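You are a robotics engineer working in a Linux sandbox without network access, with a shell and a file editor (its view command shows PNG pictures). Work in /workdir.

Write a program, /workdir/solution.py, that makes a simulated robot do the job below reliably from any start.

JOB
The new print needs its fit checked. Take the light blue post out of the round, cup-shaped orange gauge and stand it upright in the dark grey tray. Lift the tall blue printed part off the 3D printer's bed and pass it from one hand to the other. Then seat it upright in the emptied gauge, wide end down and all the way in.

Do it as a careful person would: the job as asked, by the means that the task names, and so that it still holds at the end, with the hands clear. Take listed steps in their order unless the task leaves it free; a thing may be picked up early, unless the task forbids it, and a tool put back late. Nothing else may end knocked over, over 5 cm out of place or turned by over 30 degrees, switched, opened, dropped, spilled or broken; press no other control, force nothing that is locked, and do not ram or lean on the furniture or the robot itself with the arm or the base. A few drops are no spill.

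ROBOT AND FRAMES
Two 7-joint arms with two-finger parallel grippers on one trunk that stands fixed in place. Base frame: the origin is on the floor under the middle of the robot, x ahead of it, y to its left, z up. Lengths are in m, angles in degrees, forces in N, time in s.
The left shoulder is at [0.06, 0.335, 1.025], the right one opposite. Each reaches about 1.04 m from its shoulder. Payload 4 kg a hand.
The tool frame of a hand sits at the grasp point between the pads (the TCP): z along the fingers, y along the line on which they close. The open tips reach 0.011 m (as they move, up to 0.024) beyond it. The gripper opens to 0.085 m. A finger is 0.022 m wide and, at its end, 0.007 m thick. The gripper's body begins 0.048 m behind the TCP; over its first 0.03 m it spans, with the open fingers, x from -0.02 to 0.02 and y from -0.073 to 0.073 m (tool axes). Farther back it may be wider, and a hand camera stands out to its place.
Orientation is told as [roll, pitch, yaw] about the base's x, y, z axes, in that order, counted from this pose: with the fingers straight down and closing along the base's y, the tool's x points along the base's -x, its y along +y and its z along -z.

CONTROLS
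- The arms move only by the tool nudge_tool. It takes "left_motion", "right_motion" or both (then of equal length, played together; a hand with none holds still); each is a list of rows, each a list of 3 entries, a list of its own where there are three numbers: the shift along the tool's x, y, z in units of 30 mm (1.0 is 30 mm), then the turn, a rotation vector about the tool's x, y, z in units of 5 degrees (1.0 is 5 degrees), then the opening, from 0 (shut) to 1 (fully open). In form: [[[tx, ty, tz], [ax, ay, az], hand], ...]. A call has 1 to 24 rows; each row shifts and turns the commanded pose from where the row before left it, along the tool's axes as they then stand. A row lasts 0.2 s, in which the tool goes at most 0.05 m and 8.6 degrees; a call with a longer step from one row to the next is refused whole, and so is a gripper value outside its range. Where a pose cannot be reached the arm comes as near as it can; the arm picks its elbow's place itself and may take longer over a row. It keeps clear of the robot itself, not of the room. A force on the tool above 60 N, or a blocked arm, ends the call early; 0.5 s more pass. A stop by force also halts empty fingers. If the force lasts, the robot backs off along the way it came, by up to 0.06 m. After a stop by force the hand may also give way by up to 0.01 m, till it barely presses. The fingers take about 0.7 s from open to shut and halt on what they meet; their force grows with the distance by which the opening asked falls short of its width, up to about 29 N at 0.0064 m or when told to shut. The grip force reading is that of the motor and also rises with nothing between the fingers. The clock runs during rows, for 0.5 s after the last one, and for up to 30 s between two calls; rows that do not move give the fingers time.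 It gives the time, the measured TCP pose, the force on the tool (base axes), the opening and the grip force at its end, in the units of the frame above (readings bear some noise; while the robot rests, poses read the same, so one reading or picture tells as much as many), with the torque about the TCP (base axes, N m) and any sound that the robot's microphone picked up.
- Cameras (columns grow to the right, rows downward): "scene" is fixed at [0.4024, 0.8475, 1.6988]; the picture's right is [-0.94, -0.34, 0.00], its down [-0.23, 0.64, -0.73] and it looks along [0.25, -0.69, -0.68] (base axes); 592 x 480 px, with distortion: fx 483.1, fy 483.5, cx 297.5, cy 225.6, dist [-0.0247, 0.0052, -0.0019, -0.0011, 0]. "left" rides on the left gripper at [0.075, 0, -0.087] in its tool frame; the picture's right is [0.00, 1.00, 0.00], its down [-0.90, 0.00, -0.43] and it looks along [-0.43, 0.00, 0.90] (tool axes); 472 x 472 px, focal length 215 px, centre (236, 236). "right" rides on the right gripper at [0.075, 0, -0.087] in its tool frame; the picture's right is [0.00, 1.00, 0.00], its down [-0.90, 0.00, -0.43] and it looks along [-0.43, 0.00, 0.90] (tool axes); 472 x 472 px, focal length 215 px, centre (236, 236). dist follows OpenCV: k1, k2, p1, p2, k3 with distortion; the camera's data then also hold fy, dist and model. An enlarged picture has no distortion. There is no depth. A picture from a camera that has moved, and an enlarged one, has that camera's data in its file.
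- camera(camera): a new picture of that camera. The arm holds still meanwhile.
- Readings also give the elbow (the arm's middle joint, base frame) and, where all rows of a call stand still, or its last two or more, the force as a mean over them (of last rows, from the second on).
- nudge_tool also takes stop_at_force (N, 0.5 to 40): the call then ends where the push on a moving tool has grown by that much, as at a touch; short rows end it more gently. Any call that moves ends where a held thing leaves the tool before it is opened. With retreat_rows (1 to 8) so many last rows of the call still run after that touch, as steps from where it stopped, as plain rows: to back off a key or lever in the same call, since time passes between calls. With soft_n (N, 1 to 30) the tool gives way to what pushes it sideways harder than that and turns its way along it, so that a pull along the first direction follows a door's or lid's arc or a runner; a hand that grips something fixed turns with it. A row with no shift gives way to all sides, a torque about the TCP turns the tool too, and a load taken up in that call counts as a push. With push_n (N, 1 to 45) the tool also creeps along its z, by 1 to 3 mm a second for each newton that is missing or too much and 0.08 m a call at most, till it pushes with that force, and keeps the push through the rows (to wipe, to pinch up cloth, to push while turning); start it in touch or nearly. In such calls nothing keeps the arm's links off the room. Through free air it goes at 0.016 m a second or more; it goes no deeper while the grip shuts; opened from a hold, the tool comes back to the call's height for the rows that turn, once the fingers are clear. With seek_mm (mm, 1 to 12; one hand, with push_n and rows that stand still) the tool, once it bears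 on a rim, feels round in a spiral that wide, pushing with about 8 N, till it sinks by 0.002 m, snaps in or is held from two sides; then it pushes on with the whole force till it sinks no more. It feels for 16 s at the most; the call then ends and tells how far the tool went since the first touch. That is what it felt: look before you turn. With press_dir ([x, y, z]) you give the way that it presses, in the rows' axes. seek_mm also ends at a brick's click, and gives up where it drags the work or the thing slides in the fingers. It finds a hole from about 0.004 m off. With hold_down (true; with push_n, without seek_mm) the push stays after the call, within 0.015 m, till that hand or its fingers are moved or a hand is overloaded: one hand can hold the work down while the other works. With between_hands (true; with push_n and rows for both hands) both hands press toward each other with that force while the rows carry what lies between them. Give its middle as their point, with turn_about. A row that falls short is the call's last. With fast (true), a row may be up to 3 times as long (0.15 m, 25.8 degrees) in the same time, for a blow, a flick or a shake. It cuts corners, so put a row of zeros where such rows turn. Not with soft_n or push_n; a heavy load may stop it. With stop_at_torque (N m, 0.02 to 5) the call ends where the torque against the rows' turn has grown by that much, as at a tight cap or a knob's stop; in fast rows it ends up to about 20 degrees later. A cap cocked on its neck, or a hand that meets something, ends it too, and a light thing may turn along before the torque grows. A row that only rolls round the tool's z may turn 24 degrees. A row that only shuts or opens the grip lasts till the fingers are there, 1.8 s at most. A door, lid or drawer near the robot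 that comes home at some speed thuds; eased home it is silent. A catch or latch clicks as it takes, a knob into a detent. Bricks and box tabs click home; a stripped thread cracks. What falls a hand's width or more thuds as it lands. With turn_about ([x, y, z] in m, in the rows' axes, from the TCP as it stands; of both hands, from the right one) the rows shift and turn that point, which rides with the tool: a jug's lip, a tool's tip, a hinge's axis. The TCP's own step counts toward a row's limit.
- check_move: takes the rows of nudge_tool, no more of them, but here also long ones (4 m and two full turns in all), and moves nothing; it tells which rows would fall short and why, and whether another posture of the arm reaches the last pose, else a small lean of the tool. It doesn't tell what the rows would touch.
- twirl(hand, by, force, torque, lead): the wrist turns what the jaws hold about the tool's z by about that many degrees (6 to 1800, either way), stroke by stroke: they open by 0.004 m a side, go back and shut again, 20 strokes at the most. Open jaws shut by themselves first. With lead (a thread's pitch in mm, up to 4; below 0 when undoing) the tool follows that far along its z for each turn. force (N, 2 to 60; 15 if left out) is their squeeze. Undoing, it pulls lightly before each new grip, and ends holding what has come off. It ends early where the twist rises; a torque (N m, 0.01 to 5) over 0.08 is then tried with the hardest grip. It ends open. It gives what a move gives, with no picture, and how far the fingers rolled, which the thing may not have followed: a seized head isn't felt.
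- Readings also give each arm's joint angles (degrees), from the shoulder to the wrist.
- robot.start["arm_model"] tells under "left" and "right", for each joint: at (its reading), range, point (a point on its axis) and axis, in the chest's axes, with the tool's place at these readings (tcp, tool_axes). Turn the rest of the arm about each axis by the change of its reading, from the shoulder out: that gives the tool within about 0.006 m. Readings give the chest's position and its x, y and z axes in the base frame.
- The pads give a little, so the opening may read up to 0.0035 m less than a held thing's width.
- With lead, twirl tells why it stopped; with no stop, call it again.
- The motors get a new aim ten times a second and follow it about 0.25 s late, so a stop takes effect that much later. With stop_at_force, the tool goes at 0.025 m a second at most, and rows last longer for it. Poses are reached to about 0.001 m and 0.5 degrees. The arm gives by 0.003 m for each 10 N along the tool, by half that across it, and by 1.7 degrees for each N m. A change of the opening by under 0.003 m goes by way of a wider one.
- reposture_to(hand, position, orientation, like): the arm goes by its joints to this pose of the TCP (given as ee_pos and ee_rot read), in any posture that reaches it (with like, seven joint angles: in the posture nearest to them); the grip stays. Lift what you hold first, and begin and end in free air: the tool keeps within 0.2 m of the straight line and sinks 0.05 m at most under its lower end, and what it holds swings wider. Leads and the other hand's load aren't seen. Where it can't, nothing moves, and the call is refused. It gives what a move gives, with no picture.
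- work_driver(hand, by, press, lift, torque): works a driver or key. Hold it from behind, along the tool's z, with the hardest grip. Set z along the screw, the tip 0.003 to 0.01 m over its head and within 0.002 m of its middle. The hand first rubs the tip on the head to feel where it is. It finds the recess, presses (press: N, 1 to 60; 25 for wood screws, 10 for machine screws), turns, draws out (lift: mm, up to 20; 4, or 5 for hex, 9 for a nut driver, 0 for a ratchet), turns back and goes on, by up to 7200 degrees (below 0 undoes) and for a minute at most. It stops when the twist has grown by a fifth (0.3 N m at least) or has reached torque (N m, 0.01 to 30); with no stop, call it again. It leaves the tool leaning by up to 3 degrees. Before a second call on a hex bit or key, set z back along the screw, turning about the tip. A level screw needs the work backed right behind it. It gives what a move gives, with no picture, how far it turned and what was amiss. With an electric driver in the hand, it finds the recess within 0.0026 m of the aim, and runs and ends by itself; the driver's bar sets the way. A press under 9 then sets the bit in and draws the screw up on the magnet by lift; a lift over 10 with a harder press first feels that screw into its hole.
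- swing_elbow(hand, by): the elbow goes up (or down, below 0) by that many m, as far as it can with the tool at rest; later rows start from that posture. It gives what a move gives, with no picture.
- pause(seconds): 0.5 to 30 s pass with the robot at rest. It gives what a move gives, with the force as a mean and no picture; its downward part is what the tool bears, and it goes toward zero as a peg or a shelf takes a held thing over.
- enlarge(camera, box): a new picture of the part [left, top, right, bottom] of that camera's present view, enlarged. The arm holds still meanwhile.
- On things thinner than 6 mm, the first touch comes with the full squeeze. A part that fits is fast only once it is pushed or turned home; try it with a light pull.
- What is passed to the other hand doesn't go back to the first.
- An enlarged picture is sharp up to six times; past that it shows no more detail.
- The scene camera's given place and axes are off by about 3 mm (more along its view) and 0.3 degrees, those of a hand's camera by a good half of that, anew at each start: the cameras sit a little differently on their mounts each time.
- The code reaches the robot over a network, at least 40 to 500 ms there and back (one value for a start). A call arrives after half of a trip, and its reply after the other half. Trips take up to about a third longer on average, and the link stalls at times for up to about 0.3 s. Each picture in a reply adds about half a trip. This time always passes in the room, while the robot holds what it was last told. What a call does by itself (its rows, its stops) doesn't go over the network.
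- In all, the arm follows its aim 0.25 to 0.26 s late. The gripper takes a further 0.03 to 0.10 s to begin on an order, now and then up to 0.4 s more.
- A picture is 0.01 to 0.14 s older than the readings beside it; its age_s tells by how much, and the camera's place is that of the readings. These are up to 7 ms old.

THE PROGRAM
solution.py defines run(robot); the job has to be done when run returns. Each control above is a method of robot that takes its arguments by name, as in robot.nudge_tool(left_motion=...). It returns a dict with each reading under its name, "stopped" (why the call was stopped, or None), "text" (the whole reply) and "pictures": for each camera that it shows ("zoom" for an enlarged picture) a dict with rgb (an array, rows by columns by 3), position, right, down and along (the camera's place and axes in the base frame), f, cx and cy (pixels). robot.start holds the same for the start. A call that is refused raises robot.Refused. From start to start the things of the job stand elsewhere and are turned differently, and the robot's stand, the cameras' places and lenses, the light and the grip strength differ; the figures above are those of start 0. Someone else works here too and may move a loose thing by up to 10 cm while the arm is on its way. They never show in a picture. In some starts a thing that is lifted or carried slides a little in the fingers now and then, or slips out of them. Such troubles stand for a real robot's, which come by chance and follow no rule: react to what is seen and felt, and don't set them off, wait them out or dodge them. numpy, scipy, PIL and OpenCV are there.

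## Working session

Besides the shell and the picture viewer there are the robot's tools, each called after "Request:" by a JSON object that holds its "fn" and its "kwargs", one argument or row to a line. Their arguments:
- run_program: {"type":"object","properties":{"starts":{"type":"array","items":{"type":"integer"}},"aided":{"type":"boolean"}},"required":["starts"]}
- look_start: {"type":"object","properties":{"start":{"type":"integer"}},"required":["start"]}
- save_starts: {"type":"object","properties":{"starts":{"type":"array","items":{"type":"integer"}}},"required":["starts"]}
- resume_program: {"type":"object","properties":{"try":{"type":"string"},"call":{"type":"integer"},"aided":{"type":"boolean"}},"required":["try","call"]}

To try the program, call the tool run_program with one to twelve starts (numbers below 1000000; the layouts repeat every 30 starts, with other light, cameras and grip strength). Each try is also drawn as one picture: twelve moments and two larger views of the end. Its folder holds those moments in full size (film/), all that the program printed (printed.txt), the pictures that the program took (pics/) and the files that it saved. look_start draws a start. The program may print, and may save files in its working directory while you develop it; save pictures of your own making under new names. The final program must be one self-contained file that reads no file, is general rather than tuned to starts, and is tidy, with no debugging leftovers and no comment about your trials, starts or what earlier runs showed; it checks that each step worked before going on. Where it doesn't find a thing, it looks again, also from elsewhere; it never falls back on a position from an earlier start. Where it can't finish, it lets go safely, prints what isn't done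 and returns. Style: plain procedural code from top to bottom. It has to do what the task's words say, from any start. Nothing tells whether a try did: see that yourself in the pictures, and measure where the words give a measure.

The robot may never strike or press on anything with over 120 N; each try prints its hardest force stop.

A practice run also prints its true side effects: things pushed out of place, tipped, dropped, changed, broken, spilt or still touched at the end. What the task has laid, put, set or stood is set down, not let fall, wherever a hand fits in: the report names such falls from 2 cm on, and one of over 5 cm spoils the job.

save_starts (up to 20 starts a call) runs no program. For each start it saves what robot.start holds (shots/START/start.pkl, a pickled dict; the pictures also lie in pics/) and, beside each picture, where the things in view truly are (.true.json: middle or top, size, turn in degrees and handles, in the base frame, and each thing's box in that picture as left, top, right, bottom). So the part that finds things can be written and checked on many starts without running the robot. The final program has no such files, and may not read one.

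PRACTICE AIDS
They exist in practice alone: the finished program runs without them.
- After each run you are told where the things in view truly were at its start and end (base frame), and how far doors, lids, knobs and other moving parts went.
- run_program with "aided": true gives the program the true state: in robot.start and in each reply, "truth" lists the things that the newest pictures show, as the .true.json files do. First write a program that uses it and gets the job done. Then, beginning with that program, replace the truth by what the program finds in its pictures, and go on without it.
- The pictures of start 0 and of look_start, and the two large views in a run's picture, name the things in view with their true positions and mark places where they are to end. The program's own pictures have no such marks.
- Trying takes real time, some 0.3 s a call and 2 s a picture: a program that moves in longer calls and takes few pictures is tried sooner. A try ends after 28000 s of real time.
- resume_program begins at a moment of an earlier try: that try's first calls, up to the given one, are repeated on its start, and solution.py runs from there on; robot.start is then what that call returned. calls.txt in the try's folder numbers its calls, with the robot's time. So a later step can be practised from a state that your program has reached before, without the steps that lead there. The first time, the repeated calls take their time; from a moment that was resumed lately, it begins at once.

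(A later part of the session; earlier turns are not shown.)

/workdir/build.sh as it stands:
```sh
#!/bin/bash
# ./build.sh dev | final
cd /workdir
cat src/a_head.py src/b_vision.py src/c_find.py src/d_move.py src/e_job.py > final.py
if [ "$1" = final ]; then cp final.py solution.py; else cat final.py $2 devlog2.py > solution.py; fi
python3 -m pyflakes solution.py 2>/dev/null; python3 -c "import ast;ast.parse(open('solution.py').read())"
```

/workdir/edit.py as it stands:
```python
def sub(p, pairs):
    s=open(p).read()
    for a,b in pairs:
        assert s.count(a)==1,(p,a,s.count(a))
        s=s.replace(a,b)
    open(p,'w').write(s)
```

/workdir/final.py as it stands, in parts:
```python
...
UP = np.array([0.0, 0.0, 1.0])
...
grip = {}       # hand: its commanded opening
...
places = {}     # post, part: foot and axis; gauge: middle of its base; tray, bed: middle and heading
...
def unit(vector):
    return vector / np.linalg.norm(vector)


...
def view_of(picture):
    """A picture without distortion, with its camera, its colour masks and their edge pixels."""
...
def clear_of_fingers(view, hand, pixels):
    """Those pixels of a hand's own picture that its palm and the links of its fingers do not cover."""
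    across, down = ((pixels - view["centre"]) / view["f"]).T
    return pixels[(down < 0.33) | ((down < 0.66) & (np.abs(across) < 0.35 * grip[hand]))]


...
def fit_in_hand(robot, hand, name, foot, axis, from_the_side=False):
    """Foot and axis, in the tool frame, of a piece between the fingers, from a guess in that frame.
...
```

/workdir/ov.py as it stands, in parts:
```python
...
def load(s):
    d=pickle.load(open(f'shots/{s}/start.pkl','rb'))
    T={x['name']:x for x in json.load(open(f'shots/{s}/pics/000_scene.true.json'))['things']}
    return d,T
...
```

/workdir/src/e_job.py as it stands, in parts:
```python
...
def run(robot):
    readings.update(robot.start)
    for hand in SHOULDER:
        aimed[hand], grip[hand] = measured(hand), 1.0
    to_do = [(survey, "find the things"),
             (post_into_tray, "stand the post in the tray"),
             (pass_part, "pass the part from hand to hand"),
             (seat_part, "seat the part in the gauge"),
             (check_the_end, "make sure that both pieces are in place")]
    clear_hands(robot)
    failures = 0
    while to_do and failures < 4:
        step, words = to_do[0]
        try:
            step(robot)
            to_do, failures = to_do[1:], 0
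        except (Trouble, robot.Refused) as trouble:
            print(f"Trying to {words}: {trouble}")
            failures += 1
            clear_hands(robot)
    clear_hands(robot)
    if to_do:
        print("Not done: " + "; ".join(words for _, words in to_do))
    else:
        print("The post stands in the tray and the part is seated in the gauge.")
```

```bash
cd /workdir && python3 - <<'E'
from edit import sub
sub('src/e_job.py',[("while to_do and failures < 4:","while to_do and failures < 8:")])
E
./build.sh final && cp solution.py final_v4.py && diff final_v3.py solution.py; grep -n "#" solution.py | grep -v -- "-----" | cut -c1-150; md5sum solution.py
```

```text
1158c1158
<     while to_do and failures < 4:
---
>     while to_do and failures < 8:
18:# The round things are given as convex sections of (radius, height) rings.
19:# The post and the printed part have the same shape; either is called a piece.
23:SUNK_PIECE = [[(0.0285, 0.022), (SHAFT_RADIUS, 0.052)], PIECE[1]]   # what shows of a piece that sits in the gauge
29:# Heights of the bench top and the printer's bed, and the highest that a grasp point may go under the print head.
31:# Half the bed's width, and how far to the side of its middle the bench is safe to put things on.
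33:# Heights at which a held foot and an empty hand travel.
38:# Where a hand waits (position, heading, dip), and a posture there that is far from the joints' ends.
41:# A posture with the wrist turned over, which allows those grasps from above that the first one does not.
43:# A hand as spheres (x, y, z, radius) in the tool frame: its fingers, and its body with the wrist and the camera.
52:readings = {}   # the robot's newest readings
53:aimed = {}      # hand: its commanded position and axes
54:grip = {}       # hand: its commanded opening
55:held = {}       # hand: name, foot and axis of its piece, in the tool frame
56:places = {}     # post, part: foot and axis; gauge: middle of its base; tray, bed: middle and heading
200:                # An edge inside the outline may be that of something in front, so it counts for less.
321:        # One distant view cannot tell a standing piece from one that lies farther off; it only confirms a place.
389:        # An arm may hide much of the tray, so it counts as unmoved until bare bench shows where it was last seen.
860:            # Shut fingers may be resting on top of what slipped out of them.
023fa89807e2ac33b7b8954ad3d92b17  solution.py
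```

Request:
{"fn": "run_program", "kwargs": {
  "starts": [1044,1045,1046,1047,1048,1049,1050,1051,1052,1053,1054,1055],
  "aided": false
}}

```text
start 1044: the program ran to its end; ended at 249 s after 258 calls; force stops 0; side effects: none; picture: runs/040_start1044/film.png
truly, at the start (base frame, m): light blue printed post middle [0.729, 0.261, 0.975], turned 45.0 degrees; finished parts tray middle [0.887, 0.343, 0.914], turned 62.0 degrees; blue printed part middle [0.952, -0.015, 1.058], turned 45.0 degrees; orange flange gauge middle [0.729, 0.261, 0.915], turned 45.0 degrees; near touch panel middle [0.329, 0.544, 0.919], turned 49.0 degrees; rubber stamp middle [0.336, -0.414, 0.939], turned 45.0 degrees
truly, at the end (base frame, m): light blue printed post middle [0.883, 0.348, 0.973], turned 62.0 degrees; finished parts tray middle [0.887, 0.343, 0.914], turned 62.0 degrees; blue printed part middle [0.732, 0.275, 0.975], turned 13.0 degrees; orange flange gauge middle [0.732, 0.274, 0.915], turned 40.0 degrees; laptop middle [0.633, -0.296, 0.91], turned 45.0 degrees; near touch panel middle [0.329, 0.544, 0.919], turned 49.0 degrees; rubber stamp middle [0.336, -0.414, 0.939], turned 45.0 degrees
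truly, parts that move: print bed slides from 0 (shut) to 170 (open) mm: 0 at the start, 0 to 0 on the way, 0 at the end; gantry cable chain slides from 0 (shut) to 85 (open) mm: 0 at the start, 0 to 0 on the way, 0 at the end; bed cable chain slides from 0 (shut) to 85 (open) mm: 0 at the start, 0 to 0 on the way, 0 at the end; left airtight box clip turns from 0 (shut) to 95 (open) degrees: 0 at the start, 0 to 0 on the way, 0 at the end; print head slides from 0 (shut) to 110 (open) mm: 0 at the start, 0 to 0 on the way, 0 at the end; printer gantry slides from 0 (shut) to 168 (open) mm: 0 at the start, 0 to 0.1 on the way, 0.1 at the end; head cable chain slides from 0 (shut) to 55 (open) mm: 0 at the start, 0 to 0 on the way, 0 at the end
Trying to seat the part in the gauge: the part is not seated in the gauge
The post stands in the tray and the part is seated in the gauge.

start 1045: the program ran to its end; ended at 187 s after 175 calls; force stops 0; side effects: none; picture: runs/040_start1045/film.png
truly, at the start (base frame, m): light blue printed post middle [0.564, 0.281, 0.975], turned 45.0 degrees; finished parts tray middle [0.842, 0.581, 0.914], turned 56.0 degrees; blue printed part middle [0.882, 0.056, 1.058], turned 45.0 degrees; orange flange gauge middle [0.564, 0.281, 0.915], turned 45.0 degrees; laptop middle [0.562, -0.225, 0.91], turned 45.0 degrees; rubber stamp middle [0.265, -0.343, 0.939], turned 45.0 degrees
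truly, at the end (base frame, m): light blue printed post middle [0.844, 0.583, 0.973], turned 78.0 degrees; finished parts tray middle [0.842, 0.581, 0.914], turned 56.0 degrees; blue printed part middle [0.557, 0.29, 0.975], turned 17.0 degrees; orange flange gauge middle [0.557, 0.29, 0.915], turned 44.0 degrees; laptop middle [0.562, -0.225, 0.91], turned 45.0 degrees; rubber stamp middle [0.265, -0.343, 0.939], turned 45.0 degrees; laptop lid middle [0.715, -0.378, 1.026], turned to 128.1 degrees (shut 0.0, open 135.0); job card middle [0.375, -0.431, 0.901], turned 135.0 degrees
truly, parts that move: laptop lid turns from 0 (shut) to 135 (open) degrees: 128.1 at the start, 128.1 to 128.1 on the way, 128.1 at the end; print bed slides from 0 (shut) to 170 (open) mm: 0 at the start, 0 to 0 on the way, 0 at the end; bed cable chain slides from 0 (shut) to 85 (open) mm: 0 at the start, 0 to 0 on the way, 0 at the end; left airtight box clip turns from 0 (shut) to 95 (open) degrees: 0 at the start, 0 to 0 on the way, 0 at the end; gantry cable chain slides from 0 (shut) to 85 (open) mm: 0 at the start, 0 to 0.1 on the way, 0.1 at the end; print head slides from 0 (shut) to 110 (open) mm: 0 at the start, 0 to 0 on the way, 0 at the end; printer gantry slides from 0 (shut) to 168 (open) mm: 0 at the start, 0 to 0.1 on the way, 0.1 at the end; head cable chain slides from 0 (shut) to 55 (open) mm: 0 at the start, 0 to 0 on the way, 0 at the end
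The post stands in the tray and the part is seated in the gauge.

start 1046: the program ran to its end; ended at 215 s after 167 calls; force stops 0; side effects: none; picture: runs/040_start1046/film.png
truly, at the start (base frame, m): light blue printed post middle [0.614, 0.261, 0.975], turned 45.0 degrees; finished parts tray middle [0.698, 0.504, 0.914], turned -154.0 degrees; blue printed part middle [0.917, 0.021, 1.058], turned 45.0 degrees; orange flange gauge middle [0.615, 0.261, 0.915], turned 45.0 degrees; rubber stamp middle [0.3, -0.378, 0.939], turned 45.0 degrees; laptop middle [0.598, -0.26, 0.91], turned 45.0 degrees; near touch panel middle [0.294, 0.579, 0.919], turned 49.0 degrees
truly, at the end (base frame, m): light blue printed post middle [0.703, 0.511, 0.973], turned 78.0 degrees; finished parts tray middle [0.698, 0.504, 0.914], turned -154.0 degrees; blue printed part middle [0.609, 0.265, 0.975], turned 12.0 degrees; orange flange gauge middle [0.609, 0.265, 0.915], turned 46.0 degrees; laptop middle [0.598, -0.26, 0.91], turned 45.0 degrees; rubber stamp middle [0.3, -0.378, 0.939], turned 45.0 degrees; near touch panel middle [0.294, 0.579, 0.919], turned 49.0 degrees
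truly, parts that move: print bed slides from 0 (shut) to 170 (open) mm: 0 at the start, 0 to 0 on the way, 0 at the end; bed cable chain slides from 0 (shut) to 85 (open) mm: 0 at the start, 0 to 0 on the way, 0 at the end; gantry cable chain slides from 0 (shut) to 85 (open) mm: 0 at the start, 0 to 0.1 on the way, 0.1 at the end; left airtight box clip turns from 0 (shut) to 95 (open) degrees: 0 at the start, 0 to 0 on the way, 0 at the end; near touch panel stop button slides from 0 (shut) to 5 (open) mm: -0 at the start, -0 to -0 on the way, -0 at the end; print head slides from 0 (shut) to 110 (open) mm: 0 at the start, 0 to 0 on the way, 0 at the end; printer gantry slides from 0 (shut) to 168 (open) mm: 0 at the start, 0 to 0.1 on the way, 0.1 at the end; head cable chain slides from 0 (shut) to 55 (open) mm: 0 at the start, 0 to 0 on the way, 0 at the end
The post stands in the tray and the part is seated in the gauge.

start 1047: the program ran to its end; ended at 203 s after 195 calls; force stops 0; side effects: none; picture: runs/040_start1047/film.png
truly, at the start (base frame, m): light blue printed post middle [0.708, 0.281, 0.975], turned 45.0 degrees; finished parts tray middle [0.67, 0.493, 0.914], turned -90.0 degrees; blue printed part middle [0.917, 0.021, 1.058], turned 45.0 degrees; orange flange gauge middle [0.709, 0.281, 0.915], turned 45.0 degrees; near touch panel middle [0.294, 0.579, 0.919], turned 49.0 degrees
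truly, at the end (base frame, m): light blue printed post middle [0.672, 0.498, 0.973], turned 75.0 degrees; finished parts tray middle [0.67, 0.493, 0.914], turned -90.0 degrees; blue printed part middle [0.703, 0.285, 0.975], turned 15.0 degrees; orange flange gauge middle [0.703, 0.285, 0.915], turned 45.0 degrees; laptop middle [0.598, -0.26, 0.91], turned 45.0 degrees; rubber stamp middle [0.3, -0.378, 0.939], turned 45.0 degrees; near touch panel middle [0.294, 0.579, 0.919], turned 49.0 degrees
truly, parts that move: print bed slides from 0 (shut) to 170 (open) mm: 0 at the start, 0 to 0 on the way, 0 at the end; gantry cable chain slides from 0 (shut) to 85 (open) mm: 0 at the start, 0 to 0.1 on the way, 0.1 at the end; bed cable chain slides from 0 (shut) to 85 (open) mm: 0 at the start, 0 to 0 on the way, 0 at the end; print head slides from 0 (shut) to 110 (open) mm: 0 at the start, 0 to 0 on the way, 0 at the end; left airtight box clip turns from 0 (shut) to 95 (open) degrees: 0 at the start, 0 to 0 on the way, 0 at the end; printer gantry slides from 0 (shut) to 168 (open) mm: 0 at the start, 0 to 0.2 on the way, 0.2 at the end; head cable chain slides from 0 (shut) to 55 (open) mm: 0 at the start, 0 to 0 on the way, 0 at the end
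Trying to pass the part from hand to hand: the part has slid to the tips of the left fingers
The post stands in the tray and the part is seated in the gauge.

start 1048: the program ran to its end; ended at 138 s after 167 calls; force stops 0; side effects: none; picture: runs/040_start1048/film.png
truly, at the start (base frame, m): light blue printed post middle [0.607, 0.182, 0.975], turned 45.0 degrees; finished parts tray middle [0.673, 0.353, 0.914], turned 124.0 degrees; blue printed part middle [0.952, -0.015, 1.058], turned 45.0 degrees; orange flange gauge middle [0.607, 0.182, 0.915], turned 45.0 degrees; near touch panel middle [0.329, 0.544, 0.919], turned 49.0 degrees
truly, at the end (base frame, m): light blue printed post middle [0.673, 0.352, 0.973], turned 72.0 degrees; finished parts tray middle [0.673, 0.353, 0.914], turned 124.0 degrees; blue printed part middle [0.601, 0.185, 0.975], turned 12.0 degrees; orange flange gauge middle [0.601, 0.185, 0.915], turned 44.0 degrees; laptop middle [0.633, -0.296, 0.91], turned 45.0 degrees; near touch panel middle [0.329, 0.544, 0.919], turned 49.0 degrees; rubber stamp middle [0.336, -0.414, 0.939], turned 45.0 degrees
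truly, parts that move: print bed slides from 0 (shut) to 170 (open) mm: 0 at the start, 0 to 0 on the way, 0 at the end; left airtight box clip turns from 0 (shut) to 95 (open) degrees: 0 at the start, 0 to 0 on the way, 0 at the end; near touch panel stop button slides from 0 (shut) to 5 (open) mm: -0 at the start, -0 to -0 on the way, -0 at the end; gantry cable chain slides from 0 (shut) to 85 (open) mm: 0 at the start, 0 to 0 on the way, 0 at the end; print head slides from 0 (shut) to 110 (open) mm: 0 at the start, 0 to 0 on the way, 0 at the end; printer gantry slides from 0 (shut) to 168 (open) mm: 0 at the start, 0 to 0.1 on the way, 0.1 at the end; bed cable chain slides from 0 (shut) to 85 (open) mm: 0 at the start, 0 to 0 on the way, 0 at the end; head cable chain slides from 0 (shut) to 55 (open) mm: 0 at the start, 0 to 0 on the way, 0 at the end
The post stands in the tray and the part is seated in the gauge.

start 1049: the program ran to its end; ended at 156 s after 171 calls; force stops 0; side effects: none; picture: runs/040_start1049/film.png
truly, at the start (base frame, m): light blue printed post middle [0.682, 0.328, 0.975], turned 45.0 degrees; finished parts tray middle [0.796, 0.575, 0.914], turned -16.0 degrees; blue printed part middle [0.952, 0.056, 1.058], turned 45.0 degrees; orange flange gauge middle [0.682, 0.328, 0.915], turned 45.0 degrees; near touch panel middle [0.329, 0.615, 0.919], turned 49.0 degrees; rubber stamp middle [0.336, -0.343, 0.939], turned 45.0 degrees
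truly, at the end (base frame, m): light blue printed post middle [0.795, 0.577, 0.973], turned 79.0 degrees; finished parts tray middle [0.796, 0.575, 0.914], turned -16.0 degrees; blue printed part middle [0.677, 0.331, 0.975], turned 12.0 degrees; orange flange gauge middle [0.677, 0.331, 0.915], turned 45.0 degrees; laptop middle [0.633, -0.225, 0.91], turned 45.0 degrees; near touch panel middle [0.329, 0.615, 0.919], turned 49.0 degrees
truly, parts that move: near touch panel stop button slides from 0 (shut) to 5 (open) mm: -0 at the start, -0 to -0 on the way, -0 at the end; print bed slides from 0 (shut) to 170 (open) mm: 0 at the start, 0 to 0 on the way, 0 at the end; gantry cable chain slides from 0 (shut) to 85 (open) mm: 0 at the start, 0 to 0 on the way, 0 at the end; bed cable chain slides from 0 (shut) to 85 (open) mm: 0 at the start, 0 to 0 on the way, 0 at the end; left airtight box clip turns from 0 (shut) to 95 (open) degrees: 0 at the start, 0 to 0 on the way, 0 at the end; right airtight box clip turns from 0 (shut) to 95 (open) degrees: 0 at the start, 0 to 0 on the way, 0 at the end; print head slides from 0 (shut) to 110 (open) mm: 0 at the start, 0 to 0 on the way, 0 at the end; printer gantry slides from 0 (shut) to 168 (open) mm: 0 at the start, 0 to 0.1 on the way, 0.1 at the end
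The post stands in the tray and the part is seated in the gauge.

start 1050: the program ran to its end; ended at 239 s after 171 calls; force stops 0; side effects: none; picture: runs/040_start1050/film.png
truly, at the start (base frame, m): light blue printed post middle [0.594, 0.24, 0.975], turned 45.0 degrees; finished parts tray middle [0.79, 0.439, 0.914], turned -8.0 degrees; blue printed part middle [0.917, 0.021, 1.058], turned 45.0 degrees; orange flange gauge middle [0.594, 0.24, 0.915], turned 45.0 degrees; laptop middle [0.598, -0.26, 0.91], turned 45.0 degrees; near touch panel middle [0.294, 0.579, 0.919], turned 49.0 degrees
truly, at the end (base frame, m): light blue printed post middle [0.795, 0.44, 0.973], turned 71.0 degrees; finished parts tray middle [0.79, 0.439, 0.914], turned -8.0 degrees; blue printed part middle [0.59, 0.247, 0.975], turned 19.0 degrees; orange flange gauge middle [0.591, 0.247, 0.915], turned 45.0 degrees; laptop middle [0.598, -0.26, 0.91], turned 45.0 degrees; rubber stamp middle [0.3, -0.378, 0.939], turned 45.0 degrees; near touch panel middle [0.294, 0.579, 0.919], turned 49.0 degrees
truly, parts that move: print bed slides from 0 (shut) to 170 (open) mm: 0 at the start, 0 to 0 on the way, -0 at the end; left airtight box clip turns from 0 (shut) to 95 (open) degrees: 0 at the start, 0 to 0 on the way, 0 at the end; gantry cable chain slides from 0 (shut) to 85 (open) mm: 0 at the start, 0 to 0.1 on the way, 0.1 at the end; bed cable chain slides from 0 (shut) to 85 (open) mm: 0 at the start, 0 to 0 on the way, -0 at the end; print head slides from 0 (shut) to 110 (open) mm: 0 at the start, 0 to 0 on the way, 0 at the end; printer gantry slides from 0 (shut) to 168 (open) mm: 0 at the start, 0 to 0.1 on the way, 0.1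 at the end; head cable chain slides from 0 (shut) to 55 (open) mm: 0 at the start, 0 to 0 on the way, 0 at the end; near touch panel stop button slides from 0 (shut) to 5 (open) mm: -0 at the start, -0 to -0 on the way, -0 at the end
The post stands in the tray and the part is seated in the gauge.

start 1051: the program ran to its end; ended at 147 s after 169 calls; force stops 0; side effects: none; picture: runs/040_start1051/film.png
truly, at the start (base frame, m): light blue printed post middle [0.638, 0.285, 0.975], turned 45.0 degrees; finished parts tray middle [0.565, 0.422, 0.914], turned 42.0 degrees; blue printed part middle [0.917, 0.021, 1.058], turned 45.0 degrees; orange flange gauge middle [0.639, 0.285, 0.915], turned 45.0 degrees; laptop middle [0.598, -0.26, 0.91], turned 45.0 degrees; near touch panel middle [0.294, 0.579, 0.919], turned 49.0 degrees
truly, at the end (base frame, m): light blue printed post middle [0.558, 0.423, 0.973], turned 70.0 degrees; finished parts tray middle [0.565, 0.422, 0.914], turned 42.0 degrees; blue printed part middle [0.632, 0.289, 0.975], turned 17.0 degrees; orange flange gauge middle [0.633, 0.289, 0.915], turned 46.0 degrees; laptop middle [0.598, -0.26, 0.91], turned 45.0 degrees; rubber stamp middle [0.3, -0.378, 0.939], turned 45.0 degrees; near touch panel middle [0.294, 0.579, 0.919], turned 49.0 degrees
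truly, parts that move: print bed slides from 0 (shut) to 170 (open) mm: 0 at the start, 0 to 0 on the way, 0 at the end; bed cable chain slides from 0 (shut) to 85 (open) mm: 0 at the start, 0 to 0 on the way, 0 at the end; gantry cable chain slides from 0 (shut) to 85 (open) mm: 0 at the start, 0 to 0 on the way, 0 at the end; left airtight box clip turns from 0 (shut) to 95 (open) degrees: 0 at the start, 0 to 0 on the way, 0 at the end; print head slides from 0 (shut) to 110 (open) mm: 0 at the start, 0 to 0 on the way, 0 at the end; printer gantry slides from 0 (shut) to 168 (open) mm: 0 at the start, 0 to 0.1 on the way, 0.1 at the end; head cable chain slides from 0 (shut) to 55 (open) mm: 0 at the start, 0 to 0 on the way, 0 at the end
The post stands in the tray and the part is seated in the gauge.

start 1052: the program ran to its end; ended at 208 s after 169 calls; force stops 0; side effects: none; picture: runs/040_start1052/film.png
truly, at the start (base frame, m): light blue printed post middle [0.535, 0.252, 0.975], turned 45.0 degrees; finished parts tray middle [0.678, 0.443, 0.914], turned 96.0 degrees; blue printed part middle [0.882, 0.056, 1.058], turned 45.0 degrees; orange flange gauge middle [0.535, 0.252, 0.915], turned 45.0 degrees; laptop middle [0.562, -0.225, 0.91], turned 45.0 degrees; rubber stamp middle [0.265, -0.343, 0.939], turned 45.0 degrees
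truly, at the end (base frame, m): light blue printed post middle [0.678, 0.447, 0.973], turned 75.0 degrees; finished parts tray middle [0.678, 0.442, 0.914], turned 96.0 degrees; blue printed part middle [0.531, 0.256, 0.975], turned 16.0 degrees; orange flange gauge middle [0.531, 0.256, 0.915], turned 44.0 degrees; laptop middle [0.562, -0.225, 0.91], turned 45.0 degrees; rubber stamp middle [0.265, -0.343, 0.939], turned 45.0 degrees; laptop lid middle [0.715, -0.378, 1.026], turned to 128.1 degrees (shut 0.0, open 135.0); job card middle [0.375, -0.431, 0.901], turned 135.0 degrees
truly, parts that move: laptop lid turns from 0 (shut) to 135 (open) degrees: 128.1 at the start, 128.1 to 128.1 on the way, 128.1 at the end; print bed slides from 0 (shut) to 170 (open) mm: 0 at the start, 0 to 0 on the way, 0 at the end; left airtight box clip turns from 0 (shut) to 95 (open) degrees: 0 at the start, 0 to 0 on the way, 0 at the end; gantry cable chain slides from 0 (shut) to 85 (open) mm: 0 at the start, 0 to 0.1 on the way, 0.1 at the end; near touch panel stop button slides from 0 (shut) to 5 (open) mm: -0 at the start, -0 to -0 on the way, -0 at the end; print head slides from 0 (shut) to 110 (open) mm: 0 at the start, 0 to 0 on the way, 0 at the end; printer gantry slides from 0 (shut) to 168 (open) mm: 0 at the start, 0 to 0.1 on the way, 0.1 at the end; bed cable chain slides from 0 (shut) to 85 (open) mm: 0 at the start, 0 to 0 on the way, 0 at the end
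The post stands in the tray and the part is seated in the gauge.

start 1053: the program ran to its end; ended at 146 s after 171 calls; force stops 0; side effects: none; picture: runs/040_start1053/film.png
truly, at the start (base frame, m): light blue printed post middle [0.569, 0.216, 0.975], turned 45.0 degrees; finished parts tray middle [0.645, 0.478, 0.914], turned -27.0 degrees; blue printed part middle [0.917, 0.021, 1.058], turned 45.0 degrees; orange flange gauge middle [0.569, 0.216, 0.915], turned 45.0 degrees; near touch panel middle [0.294, 0.579, 0.919], turned 49.0 degrees; laptop middle [0.598, -0.26, 0.91], turned 45.0 degrees; rubber stamp middle [0.3, -0.378, 0.939], turned 45.0 degrees
truly, at the end (base frame, m): light blue printed post middle [0.647, 0.474, 0.973], turned 74.0 degrees; finished parts tray middle [0.645, 0.478, 0.914], turned -27.0 degrees; blue printed part middle [0.565, 0.22, 0.975], turned 12.0 degrees; orange flange gauge middle [0.565, 0.22, 0.915], turned 45.0 degrees; laptop middle [0.598, -0.26, 0.91], turned 45.0 degrees; rubber stamp middle [0.3, -0.378, 0.939], turned 45.0 degrees; near touch panel middle [0.294, 0.579, 0.919], turned 49.0 degrees
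truly, parts that move: print bed slides from 0 (shut) to 170 (open) mm: 0 at the start, 0 to 0 on the way, 0 at the end; left airtight box clip turns from 0 (shut) to 95 (open) degrees: 0 at the start, 0 to 0 on the way, 0 at the end; near touch panel stop button slides from 0 (shut) to 5 (open) mm: -0 at the start, -0 to -0 on the way, -0 at the end; right airtight box clip turns from 0 (shut) to 95 (open) degrees: 0 at the start, 0 to 0 on the way, 0 at the end; far touch panel stop button slides from 0 (shut) to 5 (open) mm: -0 at the start, -0 to -0 on the way, -0 at the end; gantry cable chain slides from 0 (shut) to 85 (open) mm: 0 at the start, 0 to 0 on the way, 0 at the end; print head slides from 0 (shut) to 110 (open) mm: 0 at the start, 0 to 0 on the way, 0 at the end; printer gantry slides from 0 (shut) to 168 (open) mm: 0 at the start, 0 to 0.1 on the way, 0.1 at the end
The post stands in the tray and the part is seated in the gauge.

start 1054: the program ran to its end; ended at 189 s after 165 calls; force stops 0; side effects: none; picture: runs/040_start1054/film.png
truly, at the start (base frame, m): light blue printed post middle [0.666, 0.242, 0.975], turned 45.0 degrees; finished parts tray middle [0.831, 0.358, 0.914], turned -116.0 degrees; blue printed part middle [0.988, 0.021, 1.058], turned 45.0 degrees; orange flange gauge middle [0.666, 0.242, 0.915], turned 45.0 degrees; laptop middle [0.668, -0.26, 0.91], turned 45.0 degrees; rubber stamp middle [0.371, -0.378, 0.939], turned 45.0 degrees
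truly, at the end (base frame, m): light blue printed post middle [0.829, 0.361, 0.973], turned 65.0 degrees; finished parts tray middle [0.831, 0.358, 0.914], turned -116.0 degrees; blue printed part middle [0.661, 0.248, 0.975], turned 9.0 degrees; orange flange gauge middle [0.661, 0.248, 0.915], turned 45.0 degrees; laptop middle [0.668, -0.26, 0.91], turned 45.0 degrees; rubber stamp middle [0.371, -0.378, 0.939], turned 45.0 degrees; near touch panel middle [0.365, 0.579, 0.919], turned 49.0 degrees
truly, parts that move: print bed slides from 0 (shut) to 170 (open) mm: 0 at the start, 0 to 0 on the way, 0 at the end; gantry cable chain slides from 0 (shut) to 85 (open) mm: 0 at the start, 0 to 0.1 on the way, 0.1 at the end; bed cable chain slides from 0 (shut) to 85 (open) mm: 0 at the start, 0 to 0 on the way, 0 at the end; left airtight box clip turns from 0 (shut) to 95 (open) degrees: 0 at the start, 0 to 0 on the way, 0 at the end; print head slides from 0 (shut) to 110 (open) mm: 0 at the start, 0 to 0 on the way, 0 at the end; printer gantry slides from 0 (shut) to 168 (open) mm: 0 at the start, 0 to 0.1 on the way, 0.1 at the end; head cable chain slides from 0 (shut) to 55 (open) mm: 0 at the start, 0 to 0 on the way, 0 at the end
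The post stands in the tray and the part is seated in the gauge.

start 1055: the program ran to its end; ended at 185 s after 173 calls; force stops 0; side effects: none; picture: runs/040_start1055/film.png
truly, at the start (base frame, m): light blue printed post middle [0.603, 0.25, 0.975], turned 45.0 degrees; finished parts tray middle [0.913, 0.504, 0.914], turned 56.0 degrees; blue printed part middle [0.917, 0.021, 1.058], turned 45.0 degrees; orange flange gauge middle [0.603, 0.249, 0.915], turned 45.0 degrees; laptop middle [0.598, -0.26, 0.91], turned 45.0 degrees; rubber stamp middle [0.3, -0.378, 0.939], turned 45.0 degrees; near touch panel middle [0.294, 0.579, 0.919], turned 49.0 degrees
truly, at the end (base frame, m): light blue printed post middle [0.914, 0.497, 0.973], turned 72.0 degrees; finished parts tray middle [0.913, 0.504, 0.914], turned 56.0 degrees; blue printed part middle [0.597, 0.254, 0.975], turned 12.0 degrees; orange flange gauge middle [0.597, 0.254, 0.915], turned 45.0 degrees; laptop middle [0.598, -0.26, 0.91], turned 45.0 degrees; rubber stamp middle [0.3, -0.378, 0.939], turned 45.0 degrees; near touch panel middle [0.294, 0.579, 0.919], turned 49.0 degrees
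truly, parts that move: print bed slides from 0 (shut) to 170 (open) mm: 0 at the start, 0 to 0 on the way, 0 at the end; gantry cable chain slides from 0 (shut) to 85 (open) mm: 0 at the start, 0 to 0 on the way, 0 at the end; left airtight box clip turns from 0 (shut) to 95 (open) degrees: 0 at the start, 0 to 0 on the way, 0 at the end; bed cable chain slides from 0 (shut) to 85 (open) mm: 0 at the start, 0 to 0 on the way, 0 at the end; print head slides from 0 (shut) to 110 (open) mm: 0 at the start, 0 to 0 on the way, 0 at the end; printer gantry slides from 0 (shut) to 168 (open) mm: 0 at the start, 0 to 0.1 on the way, 0.1 at the end; head cable chain slides from 0 (shut) to 55 (open) mm: 0 at the start, 0 to 0 on the way, 0 at the end; near touch panel stop button slides from 0 (shut) to 5 (open) mm: -0 at the start, -0 to -0 on the way, -0 at the end
The post stands in the tray and the part is seated in the gauge.
```

View /workdir/runs/040_start1044/film.png

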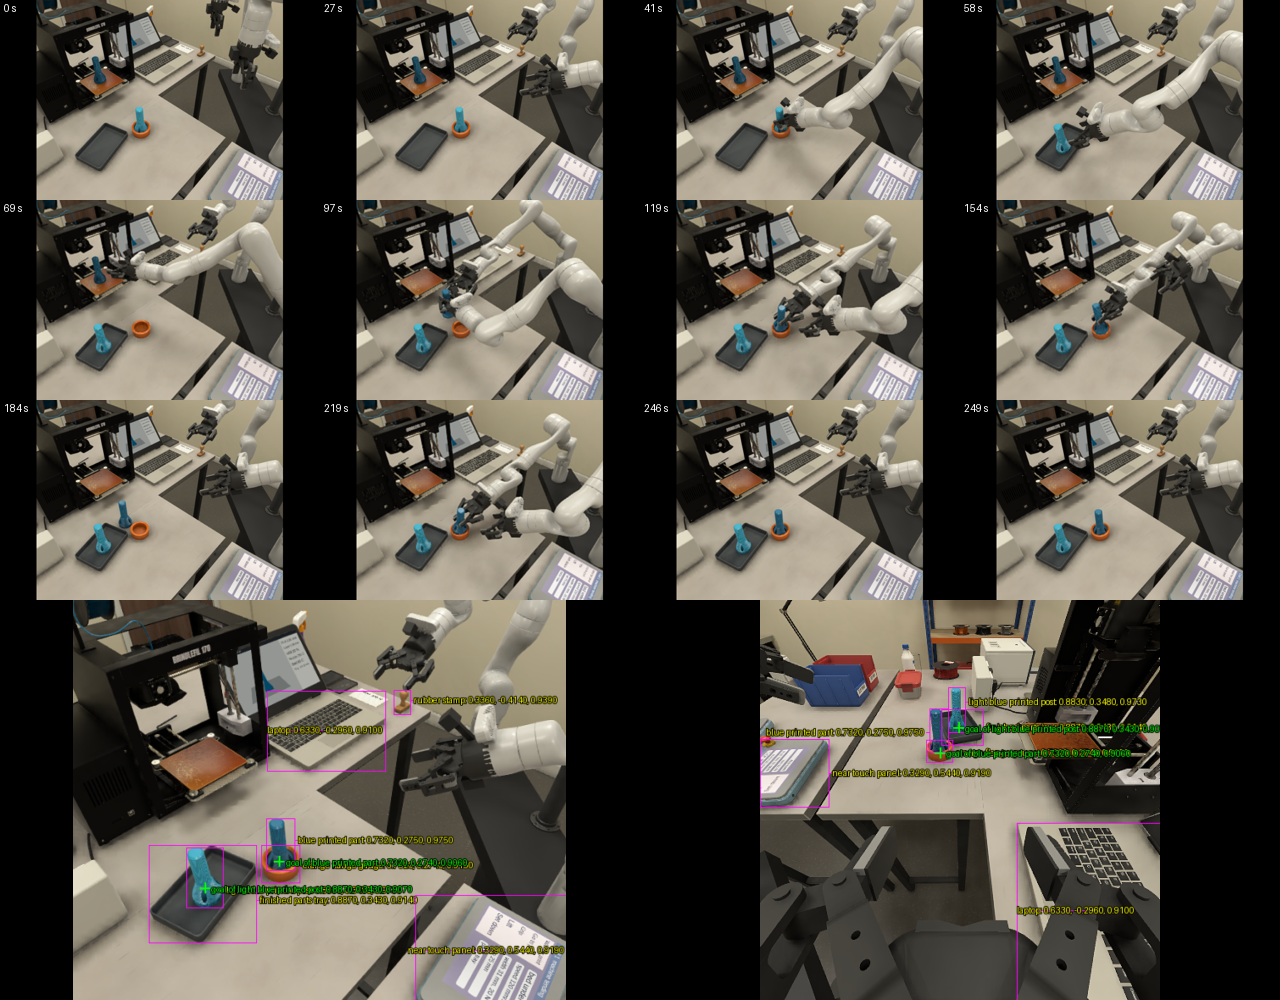

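```bash
cd /workdir && md5sum solution.py final_v4.py && python3 - <<'E'
import glob,json,os
d='runs/040_start1044/pics/'
for cam in ('right','left'):
    L=[(os.path.basename(f)[:3],json.load(open(f))['position']) for f in sorted(glob.glob(d+f'*_{cam}.json'))]
    print(cam,' | '.join(f"{n} {p[0]:.3f},{p[1]:.3f},{p[2]:.3f}" for n,p in L if int(n)>100))
E
awk 'NR>108' runs/040_start1044/calls.txt | awk '{printf "%s:%s:%s ", $1,$2,substr($4,1,3)}'
```

```text
023fa89807e2ac33b7b8954ad3d92b17  solution.py
023fa89807e2ac33b7b8954ad3d92b17  final_v4.py
right 110 0.687,0.045,1.129 | 113 0.717,0.093,1.119 | 116 0.747,0.135,1.107 | 124 0.747,0.135,1.106 | 128 0.711,0.174,1.106 | 130 0.677,0.212,1.107 | 132 0.677,0.212,1.107 | 134 0.677,0.212,1.107 | 150 0.671,0.218,1.064 | 154 0.671,0.218,1.064 | 159 0.671,0.218,1.064 | 164 0.671,0.218,1.064 | 168 0.672,0.218,1.089 | 170 0.671,0.217,1.105 | 172 0.670,0.229,1.107 | 174 0.670,0.228,1.107 | 176 0.670,0.228,1.106 | 191 0.679,0.225,1.088 | 195 0.679,0.226,1.105 | 197 0.704,0.205,1.104 | 199 0.730,0.184,1.106 | 201 0.755,0.164,1.106 | 211 0.418,-0.136,1.274 | 216 0.659,0.104,1.100 | 219 0.706,0.137,1.083 | 221 0.754,0.171,1.067 | 226 0.753,0.171,1.068 | 230 0.754,0.171,1.112 | 232 0.732,0.188,1.113 | 234 0.709,0.206,1.114 | 236 0.687,0.223,1.117 | 238 0.687,0.223,1.117 | 240 0.687,0.223,1.117 | 255 0.682,0.229,1.074 | 260 0.610,0.165,1.101 | 263 0.610,0.165,1.101 | 270 0.417,-0.135,1.272 | 273 0.417,-0.135,1.272 | 276 0.417,-0.135,1.272 | 279 0.417,-0.135,1.272
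left 101 0.753,0.216,1.139 | 103 0.747,0.251,1.139 | 106 0.748,0.251,1.138 | 109 0.747,0.252,1.138 | 112 0.747,0.251,1.138 | 125 0.589,0.364,1.170 | 133 0.589,0.364,1.170 | 135 0.589,0.364,1.170 | 155 0.593,0.359,1.169 | 160 0.482,0.382,1.233 | 165 0.461,0.195,1.234 | 175 0.461,0.196,1.234 | 177 0.461,0.196,1.234 | 212 0.435,0.286,1.279 | 227 0.585,0.372,1.168 | 239 0.585,0.372,1.168 | 241 0.585,0.372,1.168 | 261 0.585,0.372,1.168 | 264 0.585,0.372,1.168 | 271 0.434,0.286,1.279 | 274 0.435,0.286,1.279 | 277 0.435,0.286,1.279 | 280 0.435,0.286,1.279
109:106.9:nud 110:107.0:cam 111:107.2:cam 112:107.4:cam 113:107.6:che 114:109.2:nud 115:109.3:cam 116:111.0:nud 117:111.1:cam 118:111.4:cam 119:111.6:cam 120:111.8:cam 121:112.1:cam 122:112.2:cam 123:113.6:nud 124:116.1:nud 125:117.1:nud 126:118.6:nud 127:119.5:nud 128:120.9:nud 129:122.5:nud 130:124.0:nud 131:124.8:nud 132:126.2:nud 133:128.5:nud 134:130.8:nud 135:130.9:cam 136:131.1:che 137:132.7:nud 138:132.8:cam 139:133.0:cam 140:133.2:cam 141:133.5:che 142:135.0:nud 143:135.2:cam 144:135.3:cam 145:135.5:cam 146:135.8:che 147:140.2:nud 148:140.3:cam 149:140.5:cam 150:140.7:cam 151:140.9:che 152:142.0:nud 153:142.1:cam 154:143.3:nud 155:143.4:cam 156:145.1:nud 157:145.2:cam 158:145.4:cam 159:145.7:cam 160:145.8:cam 161:146.1:cam 162:146.3:cam 163:147.8:nud 164:149.7:nud 165:150.8:nud 166:152.0:nud 167:152.9:nud 168:154.2:nud 169:155.0:nud 170:156.3:nud 171:157.2:nud 172:158.6:nud 173:160.8:nud 174:162.1:nud 175:162.2:cam 176:162.4:che 177:163.5:nud 178:163.6:cam 179:165.1:nud 180:165.2:cam 181:166.7:nud 182:166.8:cam 183:168.2:nud 184:168.3:cam 185:172.1:nud 186:173.7:nud 187:175.3:nud 188:175.4:che 189:179.2:nud 190:184.3:rep 191:184.4:cam 192:184.6:cam 193:184.8:cam 194:188.2:nud 195:188.3:che 196:192.3:nud 197:192.4:cam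 198:194.9:nud 199:195.0:cam 200:197.1:nud 201:197.2:cam 202:198.9:nud 203:199.1:che 204:200.9:nud 205:201.0:cam 206:201.2:cam 207:201.4:cam 208:201.7:che 209:203.1:nud 210:203.2:cam 211:204.6:nud 212:204.7:cam 213:206.0:nud 214:206.2:cam 215:207.5:nud 216:207.6:cam 217:207.9:cam 218:208.1:cam 219:208.3:cam 220:208.5:cam 221:208.7:cam 222:210.1:nud 223:212.7:nud 224:213.8:nud 225:215.3:nud 226:216.9:nud 227:218.3:nud 228:219.1:nud 229:220.7:nud 230:222.4:nud 231:223.8:nud 232:226.2:nud 233:228.4:nud 234:228.6:cam 235:230.4:nud 236:232.0:nud 237:232.1:cam 238:232.3:cam 239:232.5:cam 240:235.4:cam 241:235.6:cam 242:235.8:cam 243:236.0:che 244:239.9:nud 245:240.0:che 246:242.0:nud 247:242.2:cam 248:242.3:cam 249:242.6:cam 250:244.9:cam 251:245.1:cam 252:245.3:cam 253:245.7:cam 254:245.9:cam 255:246.1:cam 256:248.3:cam 257:248.5:cam 258:248.7:cam 
```

```bash
cd /workdir && python3 - <<'E'
from PIL import Image, ImageDraw
d='runs/040_start1044/pics/'
names=['134_right','150_right','155_left','191_right','240_right','255_right']
W=Image.new('RGB',(440*3,440*2))
for i,n in enumerate(names):
    im=Image.open(d+n+'.png').crop((96,60,376,340)).resize((440,440),Image.LANCZOS);ImageDraw.Draw(im).text((4,4),n,fill=(255,255,0))
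    W.paste(im,(440*(i%3),440*(i//3)))
W.save('dbg_1044.png')
E
```

```text
(no output)
```

View /workdir/dbg_1044.png

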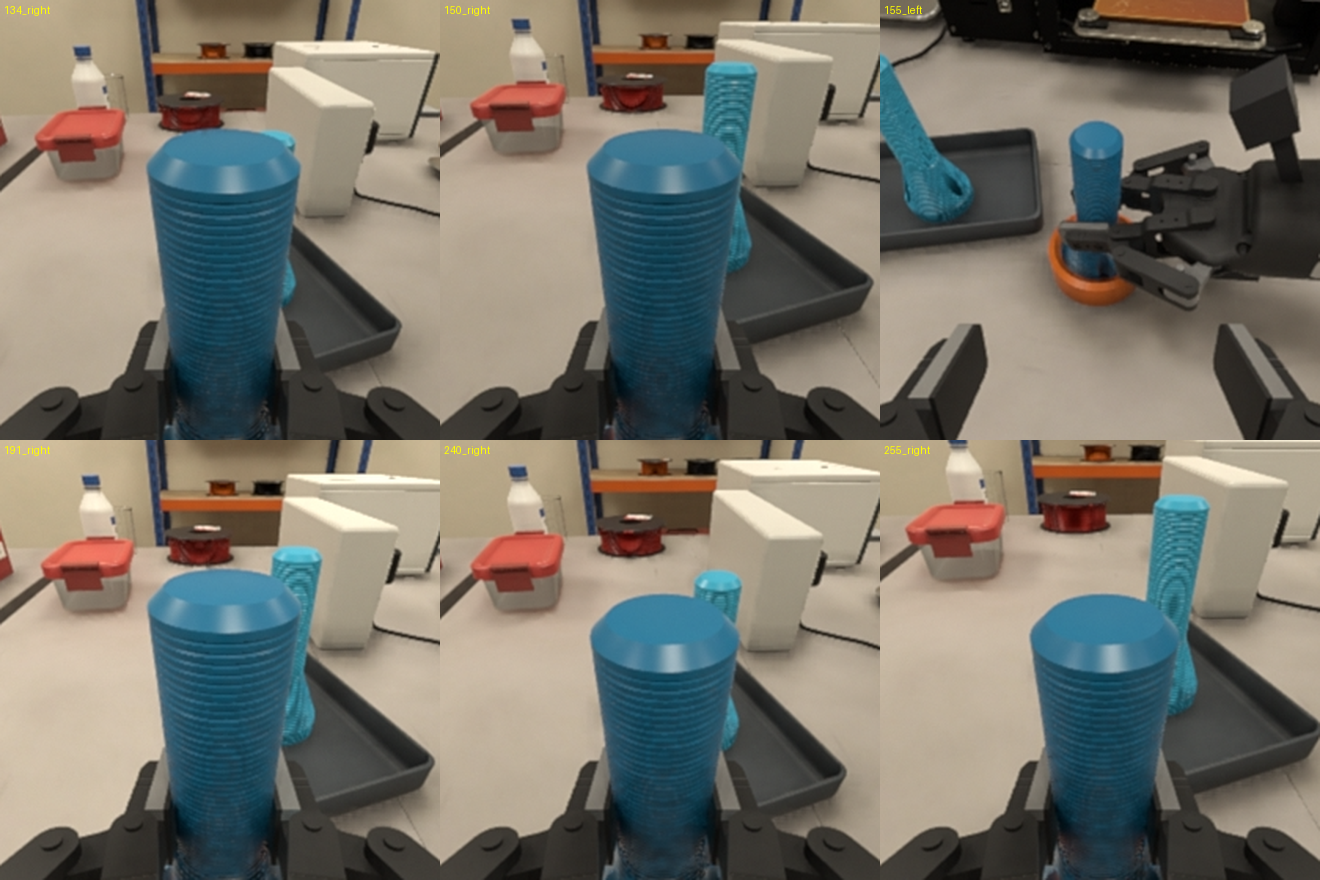

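```bash
cd /workdir && cat > r1044.py <<'E'
import sys,json,os
from PIL import Image
exec(open(os.environ.get('SRC','final.py')).read())
d='runs/040_start1044/pics/'
def pic(n):
    j=json.load(open(d+n+'.json'));j['rgb']=np.array(Image.open(d+n+'.png').convert('RGB'));return j
def tool(j):
    C=np.array([j['right'],j['down'],j['along']]).T
    L=np.array([[0,1,0],unit(np.array([-.9,0,-.43])),unit(np.array([-.43,0,.9]))]).T
    A=Rotation.from_matrix(C@L.T).as_matrix();return np.array(j['position'])-A@[.075,0,-.087],A
def look(robot,*cams):
    out=[]
    for c in cams:
        v=view_of(robot[c])
        v['blue blobs']=[b for b in (clear_of_fingers(v,c,b) for b in v['blue blobs']) if len(b)>15];out.append(v)
    return out
grip.update(right=0.0,left=1.0)
axis=np.array([np.cos(np.radians(12)),0,-np.sin(np.radians(12))]);foot=-.066*axis
for n in ('124','128','130','134','150','168','176','191'):
    j=pic(n+'_right');P=tool(j);measured=lambda h:P;row=[]
    for post in (None,(0,0),(.006,0),(-.006,0),(0,.006),(0,-.006)):
        places.pop('post',None)
        if post: places['post']=np.array([.883+post[0],.348+post[1],.904]),UP
        s=fit_in_hand({'right':j},'right','part',foot,axis)
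        row.append(None if s is None else round(1000*(s[0]-foot)@axis,1))
    print(n,'foot z',round((P[0]+P[1]@foot)[2],4),'slide mm',[float(x) if x is not None else x for x in row])
E
python3 r1044.py
```

```text
124 foot z 0.9488 slide mm [-1.1, -1.1, -1.2, -1.1, -1.1, -1.2]
128 foot z 0.9483 slide mm [-1.2, -1.2, -1.2, -1.2, -1.2, -1.2]
130 foot z 0.9496 slide mm [-0.8, -0.8, -0.8, -1.1, -1.1, -0.7]
134 foot z 0.9495 slide mm [-0.7, -0.7, -0.8, -1.1, -1.1, -0.7]
150 foot z 0.9069 slide mm [-0.1, -1.2, -1.2, -1.2, -1.2, -1.2]
168 foot z 0.9319 slide mm [-0.5, -1.0, -1.0, -0.9, -1.0, -1.0]
176 foot z 0.9483 slide mm [1.8, -0.7, -0.8, -0.7, -0.7, -0.7]
191 foot z 0.9309 slide mm [0.9, -0.9, -0.9, -0.9, -0.9, -0.9]
```

```bash
cd /workdir && ./build.sh dev && cat trace.py
```

```text
import pickle,sys,numpy as np
from scipy.spatial.transform import Rotation as Rot
np.set_printoptions(suppress=True,linewidth=200)
N={'light blue printed post':'post','blue printed part':'part','finished parts tray':'tray','orange flange gauge':'gauge'}
log=pickle.load(open(sys.argv[1]+'/spy.pkl','rb'));lo=int(sys.argv[2]) if len(sys.argv)>2 else 0;hi=int(sys.argv[3]) if len(sys.argv)>3 else 9999
now={};T={};last=None;lastp={}
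def mm(x): return str(np.round(1000*np.asarray(x)).astype(int).tolist()).replace(' ','')
for i,(n,k,r,st,state) in enumerate(log):
    s=''
    if i:
        for m,p in state['places'].items():
            p0=p if m=='gauge' else p[0]
            if m in T and not np.allclose(lastp.get(m,0),p0):
                c=np.array(T[m]['centre'])
                if m in('post','part'): s+=f" {m}~{mm(p0+.069*p[1]-c)}/{np.degrees(np.arccos(min(1,p[1][2]))):.0f}v{T[m]['tilt']}"
                else: s+=f" {m}~{mm((p0-c)[:2])}"
            lastp[m]=p0
        for h,(m,f,a) in state['held'].items():
            if m in T and not np.allclose(lastp.get(h,0),f):
                R=Rot.from_euler('xyz',now[h+'_ee_rot'],degrees=True).as_matrix()@np.diag([-1,1,-1])
                s+=f" {h}:h={-f@a*1000:.0f}~{mm(now[h+'_ee_pos']+R@(f+.069*a)-T[m]['centre'])}/{np.degrees(np.arccos(min(1,(R@a)[2]))):.0f}v{T[m]['tilt']}"
            lastp[h]=f
    now.update(r);T.update({N[t['name']]:t for t in r.get('truth',[]) if t['name'] in N})
    if not lo<=i<=hi: continue
    if s: print('     ',s)
    if n in('nudge_tool','reposture_to'):
        h=k.get('hand') or ('left' if 'left_motion' in k else 'right')
        print(i,'>'.join(st[-3:] if st[-1]!='move' else st[-4:-1]),h[0],mm(r[h+'_ee_pos']),'o',mm(r[h+'_opening']),'F',str(np.round(r[h+'_contact_force']).astype(int).tolist()).replace(' ',''),'q',str(np.round(r[h+'_joint angles']).astype(int).tolist()).replace(' ','') if 'Q' in sys.argv[4:] or 'go_to' in ' '.join(st) else '',(r['stopped'] or '')[:60],'REACH' if 'out of reach' in r['text'] else '','THUD' if 'heard' in r['text'] else '')
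    elif n=='check_move' and 'would fall' in r['text']: print(i,'check:',r['text'][:150])
    for m in r.get('said',[]): print('   SAID',m)
print('end t',now['t'],{m:(t['centre'],t['tilt']) for m,t in T.items()})
```

Request:
{"fn": "run_program", "kwargs": {
  "starts": [1044],
  "aided": true
}}

```text
start 1044: the program ran to its end; ended at 152 s after 159 calls; force stops 0; side effects: none; picture: runs/041_start1044/film.png
truly, at the start (base frame, m): light blue printed post middle [0.729, 0.261, 0.975], turned 45.0 degrees; finished parts tray middle [0.887, 0.343, 0.914], turned 62.0 degrees; blue printed part middle [0.952, -0.015, 1.058], turned 45.0 degrees; orange flange gauge middle [0.729, 0.261, 0.915], turned 45.0 degrees; near touch panel middle [0.329, 0.544, 0.919], turned 49.0 degrees; rubber stamp middle [0.336, -0.414, 0.939], turned 45.0 degrees
truly, at the end (base frame, m): light blue printed post middle [0.883, 0.353, 0.973], turned 63.0 degrees; finished parts tray middle [0.887, 0.343, 0.914], turned 62.0 degrees; blue printed part middle [0.724, 0.267, 0.975], turned 6.0 degrees; orange flange gauge middle [0.724, 0.267, 0.915], turned 46.0 degrees; laptop middle [0.633, -0.296, 0.91], turned 45.0 degrees; near touch panel middle [0.329, 0.544, 0.919], turned 49.0 degrees; rubber stamp middle [0.336, -0.414, 0.939], turned 45.0 degrees
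truly, parts that move: print bed slides from 0 (shut) to 170 (open) mm: 0 at the start, 0 to 0 on the way, 0 at the end; gantry cable chain slides from 0 (shut) to 85 (open) mm: 0 at the start, 0 to 0 on the way, 0 at the end; bed cable chain slides from 0 (shut) to 85 (open) mm: 0 at the start, 0 to 0 on the way, 0 at the end; left airtight box clip turns from 0 (shut) to 95 (open) degrees: 0 at the start, 0 to 0 on the way, 0 at the end; print head slides from 0 (shut) to 110 (open) mm: 0 at the start, 0 to 0 on the way, 0 at the end; printer gantry slides from 0 (shut) to 168 (open) mm: 0 at the start, 0 to 0.1 on the way, 0.1 at the end; head cable chain slides from 0 (shut) to 55 (open) mm: 0 at the start, 0 to 0 on the way, 0 at the end
[159] The post stands in the tray and the part is seated in the gauge.
```

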